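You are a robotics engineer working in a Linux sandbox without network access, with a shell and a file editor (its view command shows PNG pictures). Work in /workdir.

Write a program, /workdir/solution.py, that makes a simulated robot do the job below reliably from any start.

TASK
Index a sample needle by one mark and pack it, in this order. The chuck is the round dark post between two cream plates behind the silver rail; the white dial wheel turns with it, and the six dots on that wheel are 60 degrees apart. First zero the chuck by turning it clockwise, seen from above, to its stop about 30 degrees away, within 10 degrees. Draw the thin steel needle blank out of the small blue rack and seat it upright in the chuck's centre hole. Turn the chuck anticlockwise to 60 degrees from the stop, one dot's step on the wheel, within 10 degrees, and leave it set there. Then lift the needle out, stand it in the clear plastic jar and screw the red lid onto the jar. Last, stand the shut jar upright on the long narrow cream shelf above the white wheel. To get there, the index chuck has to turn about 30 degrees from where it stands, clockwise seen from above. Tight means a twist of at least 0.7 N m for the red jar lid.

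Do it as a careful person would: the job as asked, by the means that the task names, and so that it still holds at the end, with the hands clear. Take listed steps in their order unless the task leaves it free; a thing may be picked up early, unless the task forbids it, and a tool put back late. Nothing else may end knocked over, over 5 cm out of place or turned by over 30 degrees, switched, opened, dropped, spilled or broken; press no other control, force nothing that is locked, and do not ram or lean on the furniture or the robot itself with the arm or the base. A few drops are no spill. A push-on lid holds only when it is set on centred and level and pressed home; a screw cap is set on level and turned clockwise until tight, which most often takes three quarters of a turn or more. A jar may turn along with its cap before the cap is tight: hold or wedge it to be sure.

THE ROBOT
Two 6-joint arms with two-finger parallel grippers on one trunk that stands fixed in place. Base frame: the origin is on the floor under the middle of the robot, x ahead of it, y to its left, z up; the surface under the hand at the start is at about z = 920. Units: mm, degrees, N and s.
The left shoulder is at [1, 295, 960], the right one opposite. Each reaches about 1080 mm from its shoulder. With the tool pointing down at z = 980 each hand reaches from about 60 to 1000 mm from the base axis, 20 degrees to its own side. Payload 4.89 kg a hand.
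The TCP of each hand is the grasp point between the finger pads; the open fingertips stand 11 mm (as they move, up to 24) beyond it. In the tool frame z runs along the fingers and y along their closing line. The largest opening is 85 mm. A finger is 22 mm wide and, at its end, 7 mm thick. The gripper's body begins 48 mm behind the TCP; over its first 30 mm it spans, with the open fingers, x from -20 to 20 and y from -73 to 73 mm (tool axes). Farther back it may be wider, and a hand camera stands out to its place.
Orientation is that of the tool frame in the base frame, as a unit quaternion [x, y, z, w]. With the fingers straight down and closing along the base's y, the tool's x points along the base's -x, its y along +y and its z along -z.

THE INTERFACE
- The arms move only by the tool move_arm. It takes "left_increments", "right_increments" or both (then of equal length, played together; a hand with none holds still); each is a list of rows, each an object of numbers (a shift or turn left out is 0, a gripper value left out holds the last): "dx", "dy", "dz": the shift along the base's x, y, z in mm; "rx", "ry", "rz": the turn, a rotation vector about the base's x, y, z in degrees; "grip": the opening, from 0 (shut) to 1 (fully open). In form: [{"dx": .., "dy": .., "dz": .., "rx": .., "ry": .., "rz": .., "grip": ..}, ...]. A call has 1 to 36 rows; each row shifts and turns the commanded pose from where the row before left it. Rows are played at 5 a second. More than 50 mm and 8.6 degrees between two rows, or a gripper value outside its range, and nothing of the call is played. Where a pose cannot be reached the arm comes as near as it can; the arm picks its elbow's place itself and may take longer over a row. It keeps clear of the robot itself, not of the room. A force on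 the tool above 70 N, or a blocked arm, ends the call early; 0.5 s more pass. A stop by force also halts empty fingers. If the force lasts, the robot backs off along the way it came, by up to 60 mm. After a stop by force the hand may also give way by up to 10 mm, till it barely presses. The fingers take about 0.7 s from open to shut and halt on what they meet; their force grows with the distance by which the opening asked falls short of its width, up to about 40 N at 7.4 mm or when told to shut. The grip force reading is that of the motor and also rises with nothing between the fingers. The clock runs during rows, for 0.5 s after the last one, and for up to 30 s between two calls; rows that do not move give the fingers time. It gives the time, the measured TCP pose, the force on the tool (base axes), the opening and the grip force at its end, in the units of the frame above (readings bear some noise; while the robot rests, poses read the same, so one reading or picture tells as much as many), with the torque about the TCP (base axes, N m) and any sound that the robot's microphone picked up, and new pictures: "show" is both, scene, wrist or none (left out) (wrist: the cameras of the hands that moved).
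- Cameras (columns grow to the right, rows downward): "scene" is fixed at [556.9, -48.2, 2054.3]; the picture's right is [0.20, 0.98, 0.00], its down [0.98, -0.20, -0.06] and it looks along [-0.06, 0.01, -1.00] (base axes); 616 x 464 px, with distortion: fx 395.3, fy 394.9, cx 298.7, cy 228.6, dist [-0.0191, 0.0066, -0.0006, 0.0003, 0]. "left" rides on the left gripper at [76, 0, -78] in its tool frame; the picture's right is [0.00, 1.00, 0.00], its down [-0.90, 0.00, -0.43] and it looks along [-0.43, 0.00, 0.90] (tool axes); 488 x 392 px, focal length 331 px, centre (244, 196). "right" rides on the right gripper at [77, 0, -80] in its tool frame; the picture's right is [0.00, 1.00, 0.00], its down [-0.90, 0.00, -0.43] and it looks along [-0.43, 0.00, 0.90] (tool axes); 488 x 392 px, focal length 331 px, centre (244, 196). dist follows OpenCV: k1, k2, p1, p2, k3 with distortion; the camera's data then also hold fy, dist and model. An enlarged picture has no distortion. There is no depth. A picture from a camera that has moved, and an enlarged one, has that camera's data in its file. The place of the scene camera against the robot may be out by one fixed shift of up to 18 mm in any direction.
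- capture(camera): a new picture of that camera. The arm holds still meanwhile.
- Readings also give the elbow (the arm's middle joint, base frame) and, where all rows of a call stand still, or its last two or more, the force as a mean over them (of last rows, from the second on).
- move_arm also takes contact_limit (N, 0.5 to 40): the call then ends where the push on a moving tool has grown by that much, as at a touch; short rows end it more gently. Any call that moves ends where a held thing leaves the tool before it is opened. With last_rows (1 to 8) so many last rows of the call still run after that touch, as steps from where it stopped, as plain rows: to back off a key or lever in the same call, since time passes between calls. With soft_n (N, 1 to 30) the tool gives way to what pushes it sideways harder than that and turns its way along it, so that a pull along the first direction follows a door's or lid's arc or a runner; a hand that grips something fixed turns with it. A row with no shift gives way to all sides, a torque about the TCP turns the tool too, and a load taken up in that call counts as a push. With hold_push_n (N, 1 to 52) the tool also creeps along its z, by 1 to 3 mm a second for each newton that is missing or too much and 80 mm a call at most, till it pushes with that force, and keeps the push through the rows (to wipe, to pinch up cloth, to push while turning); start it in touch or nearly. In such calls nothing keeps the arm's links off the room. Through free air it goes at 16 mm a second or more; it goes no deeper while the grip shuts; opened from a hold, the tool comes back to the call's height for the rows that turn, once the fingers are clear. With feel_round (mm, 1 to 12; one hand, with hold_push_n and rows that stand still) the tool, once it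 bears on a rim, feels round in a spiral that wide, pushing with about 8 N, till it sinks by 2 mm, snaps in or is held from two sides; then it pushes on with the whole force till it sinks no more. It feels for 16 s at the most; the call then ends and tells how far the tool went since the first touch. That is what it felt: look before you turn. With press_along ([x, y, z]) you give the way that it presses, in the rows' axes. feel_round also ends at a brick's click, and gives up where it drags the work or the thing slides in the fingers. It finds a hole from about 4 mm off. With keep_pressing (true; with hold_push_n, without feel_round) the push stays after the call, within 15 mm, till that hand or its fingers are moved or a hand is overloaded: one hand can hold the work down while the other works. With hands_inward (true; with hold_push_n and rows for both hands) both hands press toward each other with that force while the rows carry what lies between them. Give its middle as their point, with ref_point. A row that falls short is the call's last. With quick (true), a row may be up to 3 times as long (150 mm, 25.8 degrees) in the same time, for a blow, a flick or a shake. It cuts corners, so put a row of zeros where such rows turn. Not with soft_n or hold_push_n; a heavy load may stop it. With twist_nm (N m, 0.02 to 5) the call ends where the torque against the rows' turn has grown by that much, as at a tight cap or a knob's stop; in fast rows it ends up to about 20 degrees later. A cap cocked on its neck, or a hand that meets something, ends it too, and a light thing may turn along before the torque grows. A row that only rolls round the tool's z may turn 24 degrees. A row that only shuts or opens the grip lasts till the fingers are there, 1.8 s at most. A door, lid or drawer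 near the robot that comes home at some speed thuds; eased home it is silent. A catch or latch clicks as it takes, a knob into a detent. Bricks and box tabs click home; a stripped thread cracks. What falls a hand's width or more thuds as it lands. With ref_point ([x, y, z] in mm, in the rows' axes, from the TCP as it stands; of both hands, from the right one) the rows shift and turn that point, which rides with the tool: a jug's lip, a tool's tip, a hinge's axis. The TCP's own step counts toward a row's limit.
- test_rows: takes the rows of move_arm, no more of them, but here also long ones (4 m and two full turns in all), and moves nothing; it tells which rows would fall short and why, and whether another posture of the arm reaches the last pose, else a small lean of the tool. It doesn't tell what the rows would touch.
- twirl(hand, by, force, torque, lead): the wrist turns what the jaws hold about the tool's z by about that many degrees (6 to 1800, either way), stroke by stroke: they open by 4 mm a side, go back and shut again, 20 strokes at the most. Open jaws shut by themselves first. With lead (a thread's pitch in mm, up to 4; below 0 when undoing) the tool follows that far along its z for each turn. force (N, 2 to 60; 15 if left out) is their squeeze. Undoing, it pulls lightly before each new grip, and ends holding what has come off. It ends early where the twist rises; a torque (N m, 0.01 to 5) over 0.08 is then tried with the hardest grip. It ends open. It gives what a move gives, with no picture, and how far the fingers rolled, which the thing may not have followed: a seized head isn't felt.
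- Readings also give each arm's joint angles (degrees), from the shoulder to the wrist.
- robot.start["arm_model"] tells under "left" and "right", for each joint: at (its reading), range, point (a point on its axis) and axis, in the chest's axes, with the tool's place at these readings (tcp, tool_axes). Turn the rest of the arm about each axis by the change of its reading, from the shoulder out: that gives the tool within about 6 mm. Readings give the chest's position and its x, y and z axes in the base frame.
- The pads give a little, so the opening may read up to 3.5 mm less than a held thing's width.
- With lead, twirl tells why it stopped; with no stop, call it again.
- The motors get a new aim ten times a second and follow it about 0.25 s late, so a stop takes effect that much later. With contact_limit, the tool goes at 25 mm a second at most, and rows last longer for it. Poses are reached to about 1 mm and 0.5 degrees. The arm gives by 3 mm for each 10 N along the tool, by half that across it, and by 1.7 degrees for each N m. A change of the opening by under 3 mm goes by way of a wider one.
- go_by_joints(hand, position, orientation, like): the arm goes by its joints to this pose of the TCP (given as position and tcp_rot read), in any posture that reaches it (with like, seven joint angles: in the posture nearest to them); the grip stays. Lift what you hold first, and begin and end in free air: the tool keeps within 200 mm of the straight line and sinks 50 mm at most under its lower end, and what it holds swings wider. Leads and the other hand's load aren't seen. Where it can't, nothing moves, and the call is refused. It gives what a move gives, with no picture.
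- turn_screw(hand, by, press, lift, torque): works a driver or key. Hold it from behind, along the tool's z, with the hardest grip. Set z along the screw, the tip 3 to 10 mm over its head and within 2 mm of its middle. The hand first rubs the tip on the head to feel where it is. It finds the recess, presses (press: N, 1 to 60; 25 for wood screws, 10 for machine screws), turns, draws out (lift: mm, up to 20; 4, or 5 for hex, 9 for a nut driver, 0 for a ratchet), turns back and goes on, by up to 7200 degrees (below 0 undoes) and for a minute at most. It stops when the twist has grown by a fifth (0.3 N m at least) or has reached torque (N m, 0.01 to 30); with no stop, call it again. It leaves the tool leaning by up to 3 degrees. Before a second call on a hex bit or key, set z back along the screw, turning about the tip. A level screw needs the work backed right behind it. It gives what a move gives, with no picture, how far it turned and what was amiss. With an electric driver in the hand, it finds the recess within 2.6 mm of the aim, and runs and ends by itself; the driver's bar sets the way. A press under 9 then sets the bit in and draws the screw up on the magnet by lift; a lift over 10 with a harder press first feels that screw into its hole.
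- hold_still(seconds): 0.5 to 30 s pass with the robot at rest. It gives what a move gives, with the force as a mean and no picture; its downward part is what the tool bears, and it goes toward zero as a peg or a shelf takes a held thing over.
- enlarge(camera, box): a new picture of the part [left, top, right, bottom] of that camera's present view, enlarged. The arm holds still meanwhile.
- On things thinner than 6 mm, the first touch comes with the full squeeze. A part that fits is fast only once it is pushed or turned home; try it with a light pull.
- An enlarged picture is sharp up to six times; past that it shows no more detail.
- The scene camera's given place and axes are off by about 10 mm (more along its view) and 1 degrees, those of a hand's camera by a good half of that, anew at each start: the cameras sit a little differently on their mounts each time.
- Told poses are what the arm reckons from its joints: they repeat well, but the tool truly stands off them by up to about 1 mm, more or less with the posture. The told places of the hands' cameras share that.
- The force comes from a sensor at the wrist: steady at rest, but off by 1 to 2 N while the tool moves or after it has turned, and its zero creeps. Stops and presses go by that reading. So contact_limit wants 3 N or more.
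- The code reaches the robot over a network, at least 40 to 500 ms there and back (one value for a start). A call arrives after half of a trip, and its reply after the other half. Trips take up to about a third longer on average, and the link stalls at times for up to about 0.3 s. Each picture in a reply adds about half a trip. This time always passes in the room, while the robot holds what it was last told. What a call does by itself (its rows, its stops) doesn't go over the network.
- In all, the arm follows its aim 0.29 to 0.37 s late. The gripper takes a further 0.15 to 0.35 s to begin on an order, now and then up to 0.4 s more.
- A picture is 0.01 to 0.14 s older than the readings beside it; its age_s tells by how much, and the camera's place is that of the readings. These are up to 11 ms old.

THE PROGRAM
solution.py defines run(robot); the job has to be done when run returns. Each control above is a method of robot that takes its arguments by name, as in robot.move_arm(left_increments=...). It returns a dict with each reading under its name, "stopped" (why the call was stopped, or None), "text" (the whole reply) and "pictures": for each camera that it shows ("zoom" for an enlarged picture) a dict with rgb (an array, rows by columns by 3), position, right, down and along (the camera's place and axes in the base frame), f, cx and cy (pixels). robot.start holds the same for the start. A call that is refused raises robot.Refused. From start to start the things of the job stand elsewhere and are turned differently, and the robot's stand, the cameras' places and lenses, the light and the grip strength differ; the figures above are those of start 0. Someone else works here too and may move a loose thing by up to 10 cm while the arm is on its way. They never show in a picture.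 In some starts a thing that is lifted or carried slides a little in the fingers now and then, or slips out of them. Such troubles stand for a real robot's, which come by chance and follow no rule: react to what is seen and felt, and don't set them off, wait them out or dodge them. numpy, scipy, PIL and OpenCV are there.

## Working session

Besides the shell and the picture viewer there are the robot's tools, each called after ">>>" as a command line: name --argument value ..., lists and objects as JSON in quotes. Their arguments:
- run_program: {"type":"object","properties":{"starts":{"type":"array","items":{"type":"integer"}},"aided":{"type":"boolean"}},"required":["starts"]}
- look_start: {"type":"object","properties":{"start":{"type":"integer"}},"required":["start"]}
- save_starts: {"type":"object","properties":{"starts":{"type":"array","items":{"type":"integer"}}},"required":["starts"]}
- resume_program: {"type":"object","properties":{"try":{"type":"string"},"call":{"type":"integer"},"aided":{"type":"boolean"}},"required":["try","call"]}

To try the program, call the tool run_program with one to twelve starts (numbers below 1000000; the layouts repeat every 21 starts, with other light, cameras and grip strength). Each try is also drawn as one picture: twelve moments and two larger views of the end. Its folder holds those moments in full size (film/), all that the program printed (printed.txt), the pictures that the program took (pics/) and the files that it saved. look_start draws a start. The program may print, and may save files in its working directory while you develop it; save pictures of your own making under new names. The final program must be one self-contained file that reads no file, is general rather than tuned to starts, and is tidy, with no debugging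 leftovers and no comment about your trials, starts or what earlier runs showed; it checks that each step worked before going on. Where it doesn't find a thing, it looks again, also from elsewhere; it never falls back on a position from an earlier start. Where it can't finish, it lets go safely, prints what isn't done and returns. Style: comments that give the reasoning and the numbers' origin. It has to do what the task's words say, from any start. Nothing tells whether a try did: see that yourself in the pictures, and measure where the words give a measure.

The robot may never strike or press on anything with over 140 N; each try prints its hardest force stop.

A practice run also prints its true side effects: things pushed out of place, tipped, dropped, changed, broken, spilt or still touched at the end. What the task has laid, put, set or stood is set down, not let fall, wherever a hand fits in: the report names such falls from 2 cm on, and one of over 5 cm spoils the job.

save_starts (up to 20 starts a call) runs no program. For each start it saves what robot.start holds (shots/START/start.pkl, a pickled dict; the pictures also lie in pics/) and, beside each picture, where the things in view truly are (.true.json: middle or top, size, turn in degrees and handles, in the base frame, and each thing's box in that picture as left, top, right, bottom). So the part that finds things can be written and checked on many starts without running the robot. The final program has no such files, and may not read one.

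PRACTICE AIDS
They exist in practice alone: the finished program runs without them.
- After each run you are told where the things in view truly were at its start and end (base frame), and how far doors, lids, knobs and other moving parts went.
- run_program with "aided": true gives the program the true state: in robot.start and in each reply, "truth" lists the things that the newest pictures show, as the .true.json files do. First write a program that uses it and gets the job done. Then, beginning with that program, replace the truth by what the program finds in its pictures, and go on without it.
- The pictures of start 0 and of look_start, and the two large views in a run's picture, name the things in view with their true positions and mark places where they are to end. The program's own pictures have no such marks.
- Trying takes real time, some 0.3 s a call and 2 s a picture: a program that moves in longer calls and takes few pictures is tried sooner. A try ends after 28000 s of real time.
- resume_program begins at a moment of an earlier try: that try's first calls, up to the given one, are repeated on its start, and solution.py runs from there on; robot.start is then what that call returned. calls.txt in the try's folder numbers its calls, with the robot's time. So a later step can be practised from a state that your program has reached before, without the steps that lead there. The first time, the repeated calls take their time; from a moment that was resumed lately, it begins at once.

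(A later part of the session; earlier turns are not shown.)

View /workdir/dev/m2.png

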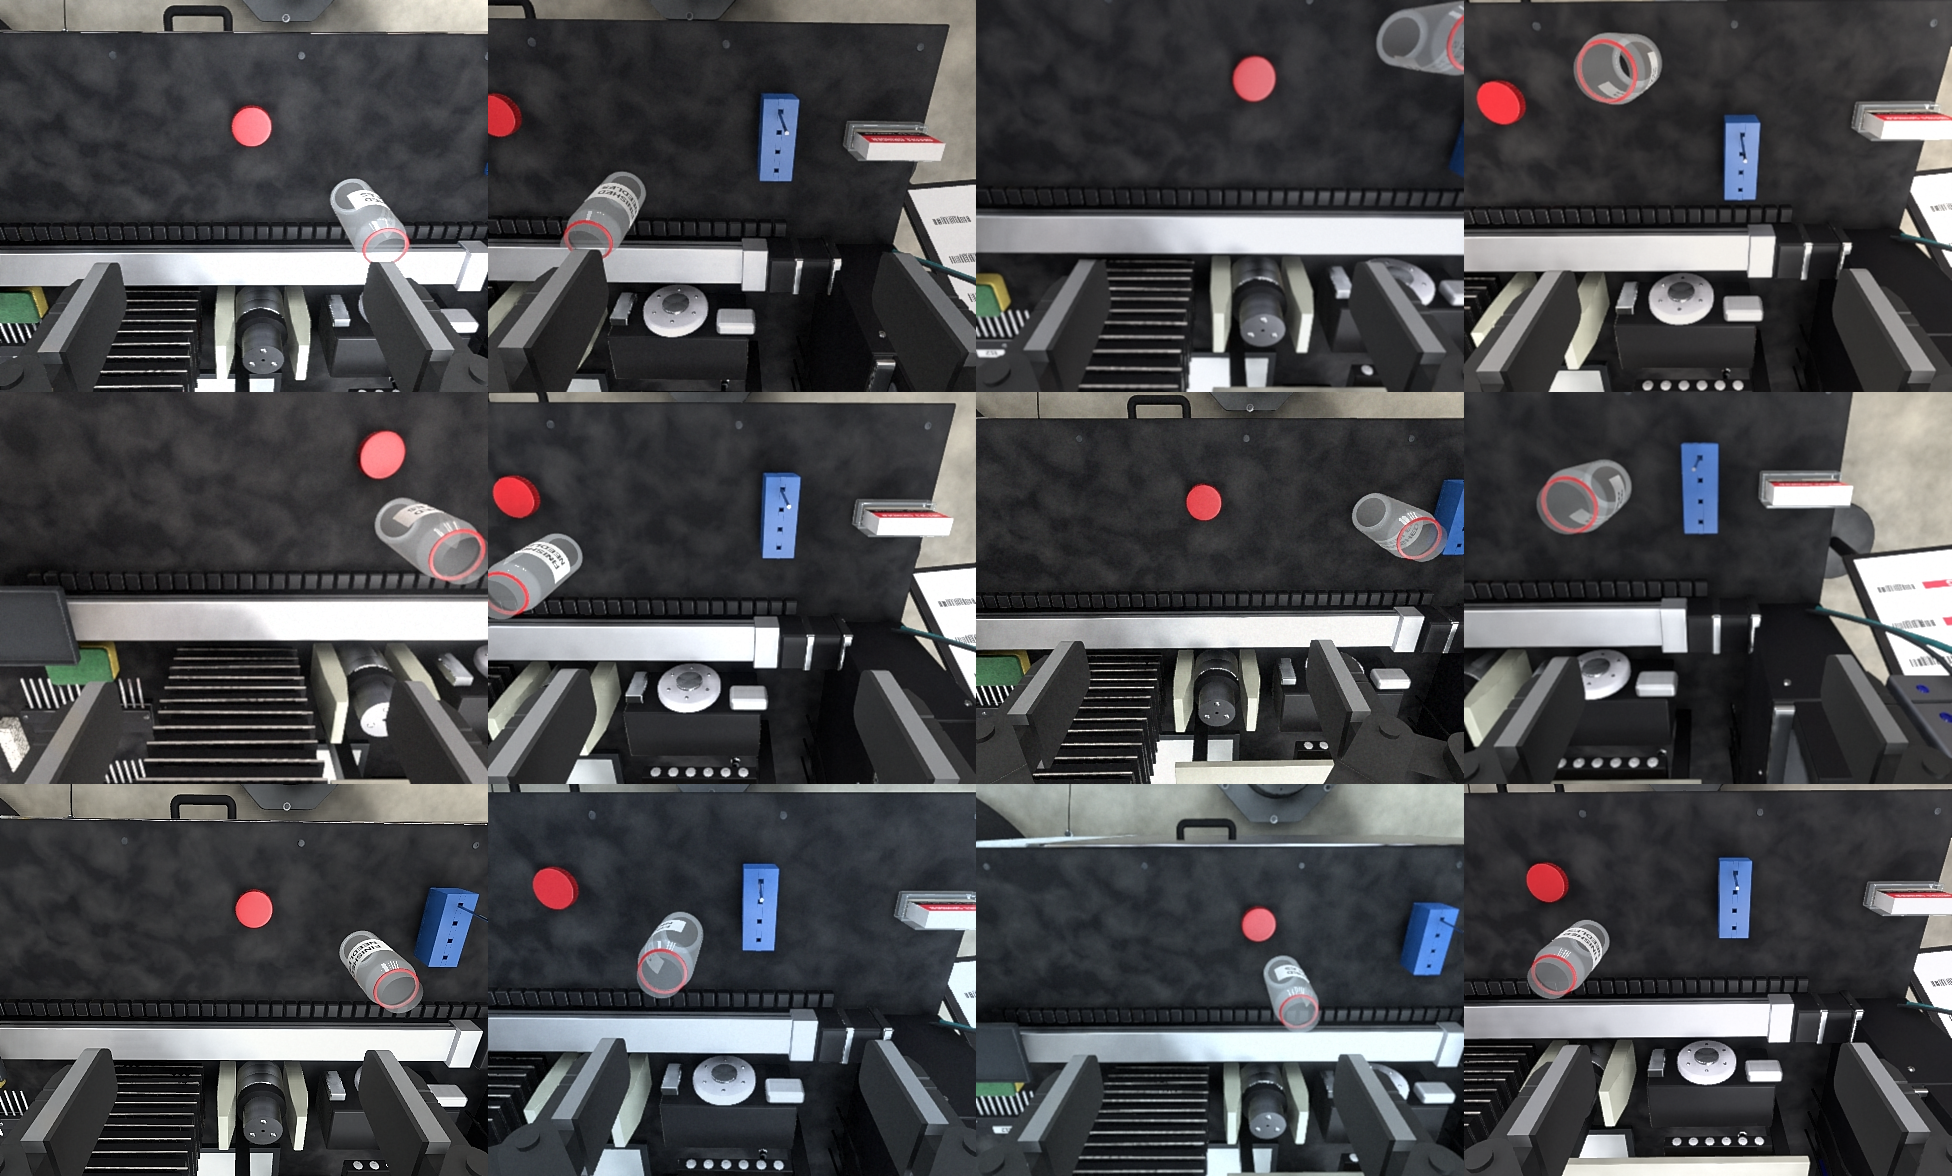

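View /workdir/dev/m3.png

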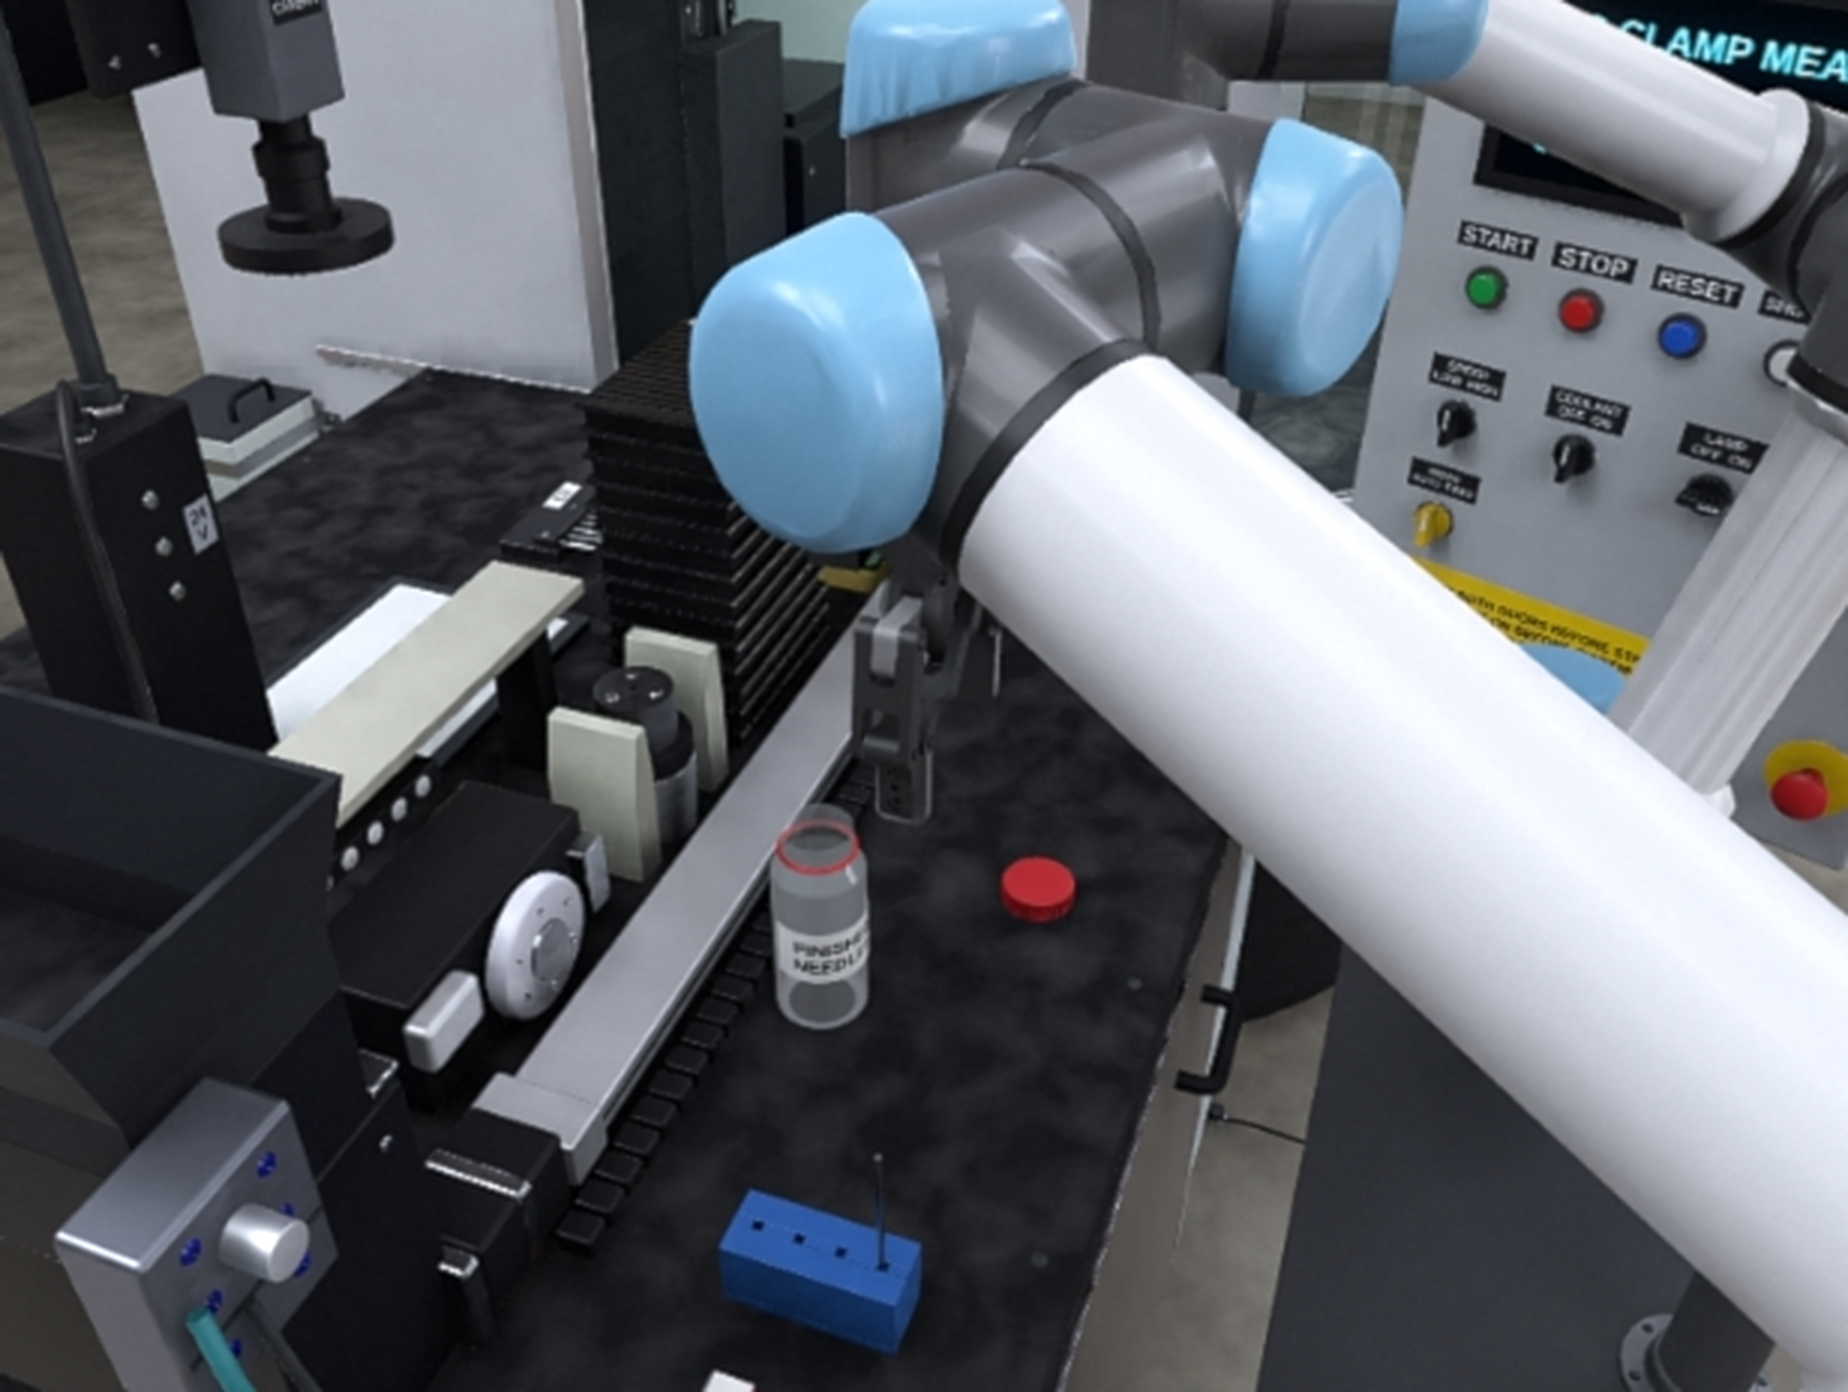

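View /workdir/dev/m1.png

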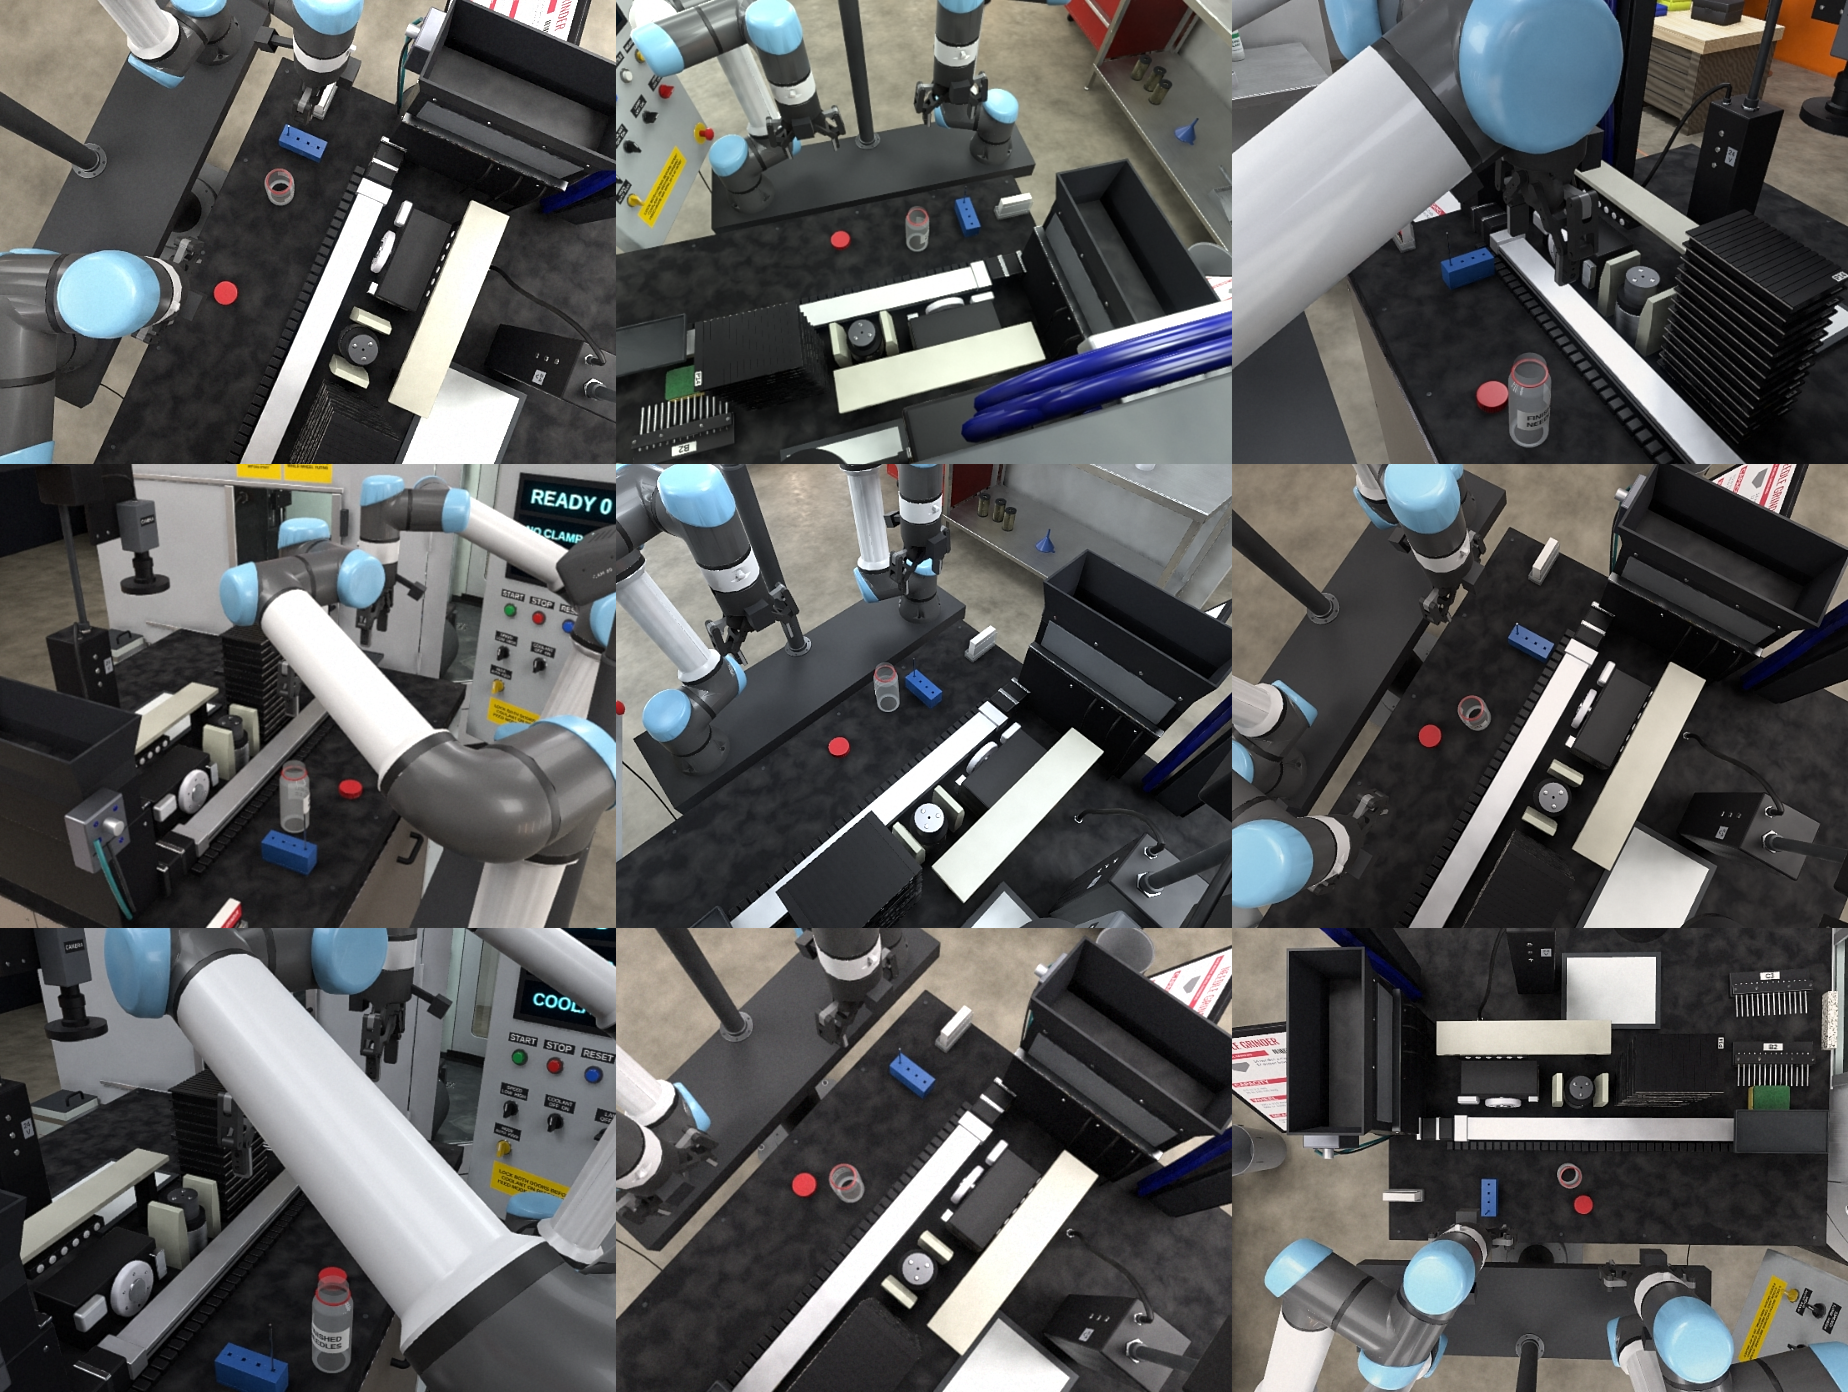

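```bash
cd /workdir/dev; cat > geo.py <<'E'
import pickle,json,numpy as np,cv2
from PIL import Image
def cam(s,c='scene'): return pickle.load(open(f'/workdir/shots/{s}/start.pkl','rb'))['pictures'][c]
def load(path):
    d=json.load(open(path.replace('.png','.json')))
    d={k:(np.array(v) if isinstance(v,list) else v) for k,v in d.items()}
    d['rgb']=np.array(Image.open(path).convert('RGB')); return d
def ray(c,u,v):
    K=np.array([[c['f'],0,c['cx']],[0,c.get('fy',c['f']),c['cy']],[0,0,1.]])
    x,y=cv2.undistortPoints(np.array([[[u,v]]],float),K,np.array(c.get('dist',np.zeros(5)),float)).ravel()
    d=c['along']+x*c['right']+y*c['down']; return np.array(c['position'],float),d/np.linalg.norm(d)
def tri(*rays):
    A=np.zeros((3,3));b=np.zeros(3)
    for o,d in rays:
        P=np.eye(3)-np.outer(d,d);A+=P;b+=P@o
    p=np.linalg.solve(A,b)
    return p.round(1),[round(float(np.linalg.norm(np.cross(p-o,d))),1) for o,d in rays]
def onz(r,z):
    o,d=r; return (o+d*(z-o[2])/d[2]).round(1)
def proj(c,p):
    q=np.array(p)-c['position']; z=q@c['along']; return np.array([c['cx']+c['f']*(q@c['right'])/z,c['cy']+c['f']*(q@c['down'])/z]).T
def sheet(paths,out,cols=3,scale=1):
    ims=[Image.open(p).convert('RGB') if isinstance(p,str) else Image.fromarray(p) for p in paths]
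    ims=[i.resize((int(i.width*scale),int(i.height*scale)),Image.LANCZOS) for i in ims]
    w=max(i.width for i in ims);h=max(i.height for i in ims)
    W=Image.new('RGB',(w*min(cols,len(ims)),h*((len(ims)+cols-1)//cols)))
    for k,i in enumerate(ims): W.paste(i,(w*(k%cols),h*(k//cols)))
    W.save(out)
E
python3 -c "
from geo import *
print('ring',tri(ray(cam(1),102,78),ray(cam(12),143,120),ray(cam(11),606,108),ray(cam(15),76,98)))
print('hopper near-right top',tri(ray(cam(10),1057-616,180),ray(cam(17),1365-1232,1131-928),ray(cam(13),1049-616,577-464),ray(cam(14),1620-1232,530-464)))
print('hopper far-right top',tri(ray(cam(17),1362-1232,952-928),ray(cam(14),1805-1232,621-464),ray(cam(2),1760-1232,270)))
print('hopper near-left top',tri(ray(cam(17),1288-1232,1132-928),ray(cam(10),1129-616,160),ray(cam(2),1691-1232,112)))
print('knob',tri(ray(cam(17),1327-1232,1155-928),ray(cam(1),92,415),ray(cam(12),115,828-464),ray(cam(14),1618-1232,494-464)))
print('rail end top',tri(ray(cam(1),190,381),ray(cam(17),1456-1232,1140-928),ray(cam(9),362,179)))
"
cat > /workdir/solution.py <<'E'
import numpy as np, os, sys
from scipy.spatial.transform import Rotation as Rot
def frame(z, x):
    z=np.array(z,float);z/=np.linalg.norm(z);x=np.array(x,float);x-=z*(x@z);x/=np.linalg.norm(x)
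    return np.c_[x,np.cross(z,x),z]
def run(robot):
    print(os.getcwd(), os.path.exists('/workdir/dev'), sys.version)
    S={'r':robot.start}
    def pose(h): return np.array(S['r'][h+'_position']),Rot.from_quat(S['r'][h+'_tcp_rot']).as_matrix()
    def go(h,p,R,grip=None,**k):
        p0,R0=pose(h);d=np.array(p)-p0;w=Rot.from_matrix(R@R0.T).as_rotvec(degrees=True)
        n=int(max(np.linalg.norm(d)/35,np.linalg.norm(w)/7))+1
        rows=[dict(zip(['dx','dy','dz','rx','ry','rz'],map(float,np.r_[d,w]/n))) for i in range(n)]+[{'dx':0}]
        if grip is not None: rows[0]['grip']=grip
        S['r']=r=robot.move_arm(**{h+'_increments':rows},**k)
        print(h,p,'->',r[h+'_position'],r['stopped'],r[h+'_joint angles'],r[h+'_wrist_force'],r['t'])
        return r
    D=frame([0,0,-1],[-1,0,0])
    r=go('left',[560,-20,1280],D,show='wrist'); print(r['text']); print(r.keys())
    go('right',[330,-350,1300],D)
    go('left',[660,-133,1250],D,show='wrist')
    r=go('left',[680,-133,1130],D,show='both')
    r=robot.enlarge(camera='left',box=[144,120,344,280]); print(r['text']); print({k:v for k,v in r['pictures']['zoom'].items() if k!='rgb'},r['pictures']['zoom']['rgb'].shape, r.keys())
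    go('left',[680,-120,1180],D)
    go('left',[685,-120,1180],frame([0,0,-1],[0,1,0]),show='wrist')
    r=go('left',[685,-133,1110],frame([0,0,-1],[0,1,0]),show='both')
    robot.enlarge(camera='left',box=[144,140,344,300])
    go('right',[380,-220,1200],frame([1,0.3,-0.8],[0,0,-1]),show='wrist')
    print(robot.test_rows(left_increments=[{'dx':500}]))
E
```

```text
ring (array([ 956.8, -201.2, 1303. ]), [13.0, 31.5, 12.1, 28.2])
hopper near-right top (array([ 566.4,  306.1, 1281.9]), [9.5, 12.3, 11.3, 14.9])
hopper far-right top (array([ 869.3,  266.2, 1343.6]), [3.8, 15.7, 19.3])
hopper near-left top (array([ 557.9,  427.1, 1288.8]), [10.4, 21.2, 30.7])
knob (array([ 514.3,  429.8, 1189.1]), [10.9, 17.7, 18.4, 12.4])
rail end top (array([555.3, 189.5, 964.6]), [5.6, 2.4, 3.5])
```

>>> run_program --starts '[12]' --aided true

```text
start 12: the program ran to its end; ended at 17 s after 11 calls; force stops 0; side effects: none; picture: runs/003_start12/film.png
truly, at the start (base frame, mm): index chuck middle [685.0, -133.0, 1006.0], turned to 30.0 degrees (shut 0.0, open 240.0); needle blank middle [366.0, 111.0, 986.0], turned -90.0 degrees; index chuck bore top [685.0, -133.0, 1000.0], turned -60.0 degrees; needle jar middle [441.0, 9.0, 994.0], turned -31.0 degrees; narrow feed shelf top [800.0, 10.0, 1078.0], turned -90.0 degrees; blue needle rack middle [400.0, 113.0, 942.0], turned 0.0 degrees; red jar lid middle [380.0, -150.0, 927.0], turned -90.0 degrees; needle pallet middle [711.0, -322.0, 1196.0], turned -90.0 degrees; white index wheel middle [654.0, 68.0, 975.0], turned to 30.0 degrees (shut 0.0, open 240.0); banded card pack middle [402.0, 345.0, 957.0], turned -90.0 degrees; needle pallet middle [710.0, -321.0, 1176.0], turned -90.0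 degrees; needle pallet middle [711.0, -323.0, 1155.0], turned -89.0 degrees; card holder middle [400.0, 345.0, 950.0], turned -90.0 degrees; needle pallet middle [710.0, -322.0, 1135.0], turned -90.0 degrees; needle pallet middle [711.0, -321.0, 1114.0], turned -91.0 degrees; needle pallet middle [710.0, -323.0, 1094.0], turned -90.0 degrees
truly, at the end (base frame, mm): index chuck middle [685.0, -133.0, 1006.0], turned to 30.0 degrees (shut 0.0, open 240.0); needle blank middle [366.0, 111.0, 986.0], turned -90.0 degrees; index chuck bore top [685.0, -133.0, 1000.0], turned -60.0 degrees; needle jar middle [441.0, 9.0, 994.0], turned -31.0 degrees; narrow feed shelf top [800.0, 10.0, 1078.0], turned -90.0 degrees; needle pallet middle [711.0, -321.0, 1114.0], turned -91.0 degrees; needle pallet middle [710.0, -322.0, 1135.0], turned -90.0 degrees; needle pallet middle [710.0, -323.0, 1094.0], turned -90.0 degrees; needle pallet middle [711.0, -323.0, 1155.0], turned -89.0 degrees; needle pallet middle [710.0, -321.0, 1176.0], turned -90.0 degrees; needle pallet middle [711.0, -322.0, 1073.0], turned -90.0 degrees; needle pallet middle [710.0, -321.0, 1053.0], turned -90.0 degrees; needle pallet middle [711.0, -322.0, 1196.0], turned -90.0 degrees; needle pallet middle [711.0, -323.0, 1033.0], turned -90.0 degrees; needle pallet middle [710.0, -322.0, 1012.0], turned -90.0 degrees; needle pallet middle [711.0, -321.0, 992.0], turned -90.0 degrees
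truly, parts that move: index chuck turns from 0 (shut) to 240 (open) degrees: 30 at the start, 30 to 30 on the way, 30 at the end; white index wheel turns from 0 (shut) to 240 (open) degrees: 30 at the start, 30 to 30 on the way, 30 at the end; start button slides from 0 (shut) to 4 (open) mm: -0 at the start, -0 to -0 on the way, -0 at the end; stop button slides from 0 (shut) to 4 (open) mm: -0 at the start, -0 to -0 on the way, -0 at the end
 here)', 'left hand would fall short': 'row 1 (row 1: joint 3 at its end (1 is at the shoulder); short by 498.0 mm and 0.0 degrees; no clear posture reaches the last pose from here)', 'truth': [{'name': 'index chuck', 'centre': [685.0, -133.0, 1006.0], 'moves': 'turns', 'axis': [0.0, 0.0, 1.0], 'pivot': [685.0, -133.0, 981.0], 'now': 30.0, 'shut_open': [0.0, 240.0]}, {'name': 'needle blank', 'centre': [366.0, 111.0, 986.0], 'size': [3.0, 3.0, 120.0], 'yaw': -90.0, 'tilt': 3, 'foot_top_z': [926.0, 1046.0]}, {'name': 'index chuck bore', 'top': [685.0, -133.0, 1000.0], 'size': [5.0, 5.0], 'yaw': -60.0}, {'name': 'needle jar', 'centre': [441.0, 9.0, 994.0], 'size': [60.0, 60.0, 148.0], 'yaw': -31.0, 'tilt': 0, 'foot_top_z': [920.0, 1068.0]}, {'name': 'narrow feed shelf', 'top': [800.0, 10.0, 1078.0], 'size': [400.0, 80.0], 'yaw': -90.0}, {'name': 'needle pallet', 'centre': [711.0, -321.0, 1114.0], 'size': [180.0, 120.0, 20.0], 'yaw': -91.0, 'tilt': 0, 'foot_top_z': [1104.0, 1125.0]}, {'name': 'needle pallet', 'centre': [710.0, -322.0, 1135.0], 'size': [180.0, 120.0, 20.0], 'yaw': -90.0, 'tilt': 0, 'foot_top_z': [1125.0, 1145.0]}, {'name': 'needle pallet', 'centre': [710.0, -323.0, 1094.0], 'size': [180.0, 120.0, 20.0], 'yaw': -90.0, 'tilt': 0, 'foot_top_z': [1084.0, 1104.0]}, {'name': 'needle pallet', 'centre': [711.0, -323.0, 1155.0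], 'size': [180.0, 120.0, 20.0], 'yaw': -89.0, 'tilt': 0, 'foot_top_z': [1145.0, 1166.0]}, {'name': 'needle pallet', 'centre': [710.0, -321.0, 1176.0], 'size': [180.0, 120.0, 20.0], 'yaw': -90.0, 'tilt': 0, 'foot_top_z': [1166.0, 1186.0]}, {'name': 'needle pallet', 'centre': [711.0, -322.0, 1073.0], 'size': [180.0, 120.0, 20.0], 'yaw': -90.0, 'tilt': 0, 'foot_top_z': [1063.0, 1084.0]}, {'name': 'needle pallet', 'centre': [710.0, -321.0, 1053.0], 'size': [180.0, 120.0, 20.0], 'yaw': -90.0, 'tilt': 0, 'foot_top_z': [1043.0, 1063.0]}, {'name': 'needle pallet', 'centre': [711.0, -322.0, 1196.0], 'size': [180.0, 120.0, 20.0], 'yaw': -90.0, 'tilt': 0, 'foot_top_z': [1186.0, 1207.0]}, {'name': 'needle pallet', 'centre': [711.0, -323.0, 1033.0], 'size': [180.0, 120.0, 20.0], 'yaw': -90.0, 'tilt': 0, 'foot_top_z': [1022.0, 1043.0]}, {'name': 'needle pallet', 'centre': [710.0, -322.0, 1012.0], 'size': [180.0, 120.0, 20.0], 'yaw': -90.0, 'tilt': 0, 'foot_top_z': [1002.0, 1022.0]}, {'name': 'needle pallet', 'centre': [711.0, -321.0, 992.0], 'size': [180.0, 120.0, 20.0], 'yaw': -90.0, 'tilt': 0, 'foot_top_z': [981.0, 1002.0]}], 'pictures': {}}
```

```bash
cd /workdir/runs/003_start12; ls . pics film; cut -c1-420 printed.txt | head -70; cat calls.txt | cut -c1-200; cd /workdir/dev; python3 -c "
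from geo import *
import glob
f=sorted(glob.glob('/workdir/runs/003_start12/pics/*.png'))
f=[x for x in f if '000_' not in x]
print(f)
sheet(f,'m.png',3)"
```

```text
.:
calls.txt
film
film.png
pics
printed.txt
solution.py

film:
00_0s.png
01_0s.png
02_6s.png
03_6s.png
04_6s.png
05_8s.png
06_8s.png
07_13s.png
08_13s.png
09_13s.png
10_17s.png
11_17s.png

pics:
000_left.json
000_left.png
000_right.json
000_right.png
000_scene.json
000_scene.png
001_left.json
001_left.png
003_left.json
003_left.png
005_left.json
005_left.png
005_scene.json
005_scene.png
006_zoom.json
006_zoom.png
008_left.json
008_left.png
009_left.json
009_left.png
009_scene.json
009_scene.png
010_zoom.json
010_zoom.png
011_right.json
011_right.png
/workdir/runs/003_start12 True 3.13.15 (main, Aug  5 2026, 12:25:43) [GCC 15.3.0]
left [560, -20, 1280] -> [559.6, -19.5, 1279.4] None [29.7, 29.7, 0.0, 31.0, 60.6, 90.0, 29.7] [-0.1, -0.7, -0.4] 2.4
t: 2.4
left_position: [559.6, -19.5, 1279.4]
left_tcp_rot: [0.0, 1.0, 0.0, 0.0]
left_wrist_force: [-0.1, -0.7, -0.4]
left_moment: [0.11, 0.01, 0.01]
left_opening: 85.1
left_grip_force: 0.1
left_joint angles: [29.7, 29.7, 0.0, 31.0, 60.6, 90.0, 29.7]
left_elbow: [239.0, 309.9, 1329.0]
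right_position: [349.6, -169.2, 1308.2]
right_tcp_rot: [0.0, 1.0, 0.001, 0.0]
right_wrist_force: [0.1, 0.0, -0.2]
right_moment: [0.01, 0.01, -0.01]
right_opening: 85.1
right_grip_force: 0.2
right_joint angles: [20.3, -12.6, 0.0, 76.0, 63.5, 89.9, 20.4]
right_elbow: [-29.2, -446.2, 1374.9]
left joints allow a turn about the tool's z of: [200.0, -140.0]
chest position: [0.0, -0.0, 960.0]
chest axes: [[1.0, -0.0001, 0.0], [0.0001, 1.0, -0.0001], [0.0, 0.0001, 1.0]]
dict_keys(['stopped', 'text', 't', 'left_position', 'left_tcp_rot', 'left_wrist_force', 'left_moment', 'left_opening', 'left_grip_force', 'left_joint angles', 'left_elbow', 'right_position', 'right_tcp_rot', 'right_wrist_force', 'right_moment', 'right_opening', 'right_grip_force', 'right_joint angles', 'right_elbow', "left joints allow a turn about the tool's z of", 'chest position', 'chest axes', 'truth', 'pictures'
right [330, -350, 1300] -> [329.4, -349.8, 1299.7] None [-14.3, -26.9, 0.0, 85.8, 58.9, 89.8, -14.3] [0.3, 0.3, -0.3] 4.7
left [660, -133, 1250] -> [594.3, -58.4, 1268.2] None [31.1, 46.9, 0.0, 1.6, 48.7, 90.0, 31.1] [0.4, -0.4, 0.2] 6.1
left [680, -133, 1130] -> [645.0, -103.1, 1183.6] None [32.0, 54.7, 0.0, 1.2, 56.3, 90.0, 31.9] [0.3, -0.5, 0.0] 7.8
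2.44 times; it has an f, cx and cy of its own
{'position': array([ 567.2, -102.8, 1263.1]), 'right': array([-8.0e-04,  1.0e+00, -3.2e-03]), 'down': array([0.9008, 0.0021, 0.4343]), 'along': array([ 0.4343, -0.0025, -0.9008]), 'f': 807.1, 'cx': 244.0, 'cy': 186.2, 'age_s': 0.114} (392, 488, 3) dict_keys(['stopped', 'text', '2.44 times; it has an f, cx and cy of its own', 'truth', 'pictures'])
left [680, -120, 1180] -> [646.8, -103.6, 1182.0] None [31.9, 54.9, 0.0, 1.1, 56.5, 90.0, 31.9] [0.2, 0.2, 0.6] 9.3
left [685, -120, 1180] -> [650.3, -104.2, 1180.8] None [31.7, 55.1, 0.0, 1.2, 57.1, 89.7, 21.2] [0.0, 0.1, 0.2] 10.5
left [685, -133, 1110] -> [675.6, -125.3, 1124.2] None [32.1, 58.1, 0.0, 4.5, 63.2, 89.8, -41.2] [-1.6, 2.8, 1.5] 13.4
right [380, -220, 1200] -> [379.7, -220.6, 1200.2] None [4.5, -46.3, 0.0, 134.2, 140.0, 80.6, -7.7] [1.1, 0.7, 1.7] 16.5
{'stopped': None, 'text': 'left hand would fall short: row 1 (row 1: joint 3 at its end (1 is at the shoulder); short by 498.0 mm and 0.0 degrees; no clear posture reaches the last pose from here)', 'left hand would fall short': 'row 1 (row 1: joint 3 at its end (1 is at the shoulder); short by 498.0 mm and 0.0 degrees; no clear posture reaches the last pose from here)', 'truth': [{'name': 'index chuck', 'centre': [6
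1 2.4 s move_arm
2 4.7 s move_arm
3 6.1 s move_arm
4 7.8 s move_arm
5 8.2 s enlarge
6 9.3 s move_arm
7 10.5 s move_arm
8 13.4 s move_arm
9 13.8 s enlarge
10 16.5 s move_arm
11 16.8 s test_rows
['/workdir/runs/003_start12/pics/001_left.png', '/workdir/runs/003_start12/pics/003_left.png', '/workdir/runs/003_start12/pics/005_left.png', '/workdir/runs/003_start12/pics/005_scene.png', '/workdir/runs/003_start12/pics/006_zoom.png', '/workdir/runs/003_start12/pics/008_left.png', '/workdir/runs/003_start12/pics/009_left.png', '/workdir/runs/003_start12/pics/009_scene.png', '/workdir/runs/003_start12/pics/010_zoom.png', '/workdir/runs/003_start12/pics/011_right.png']
```

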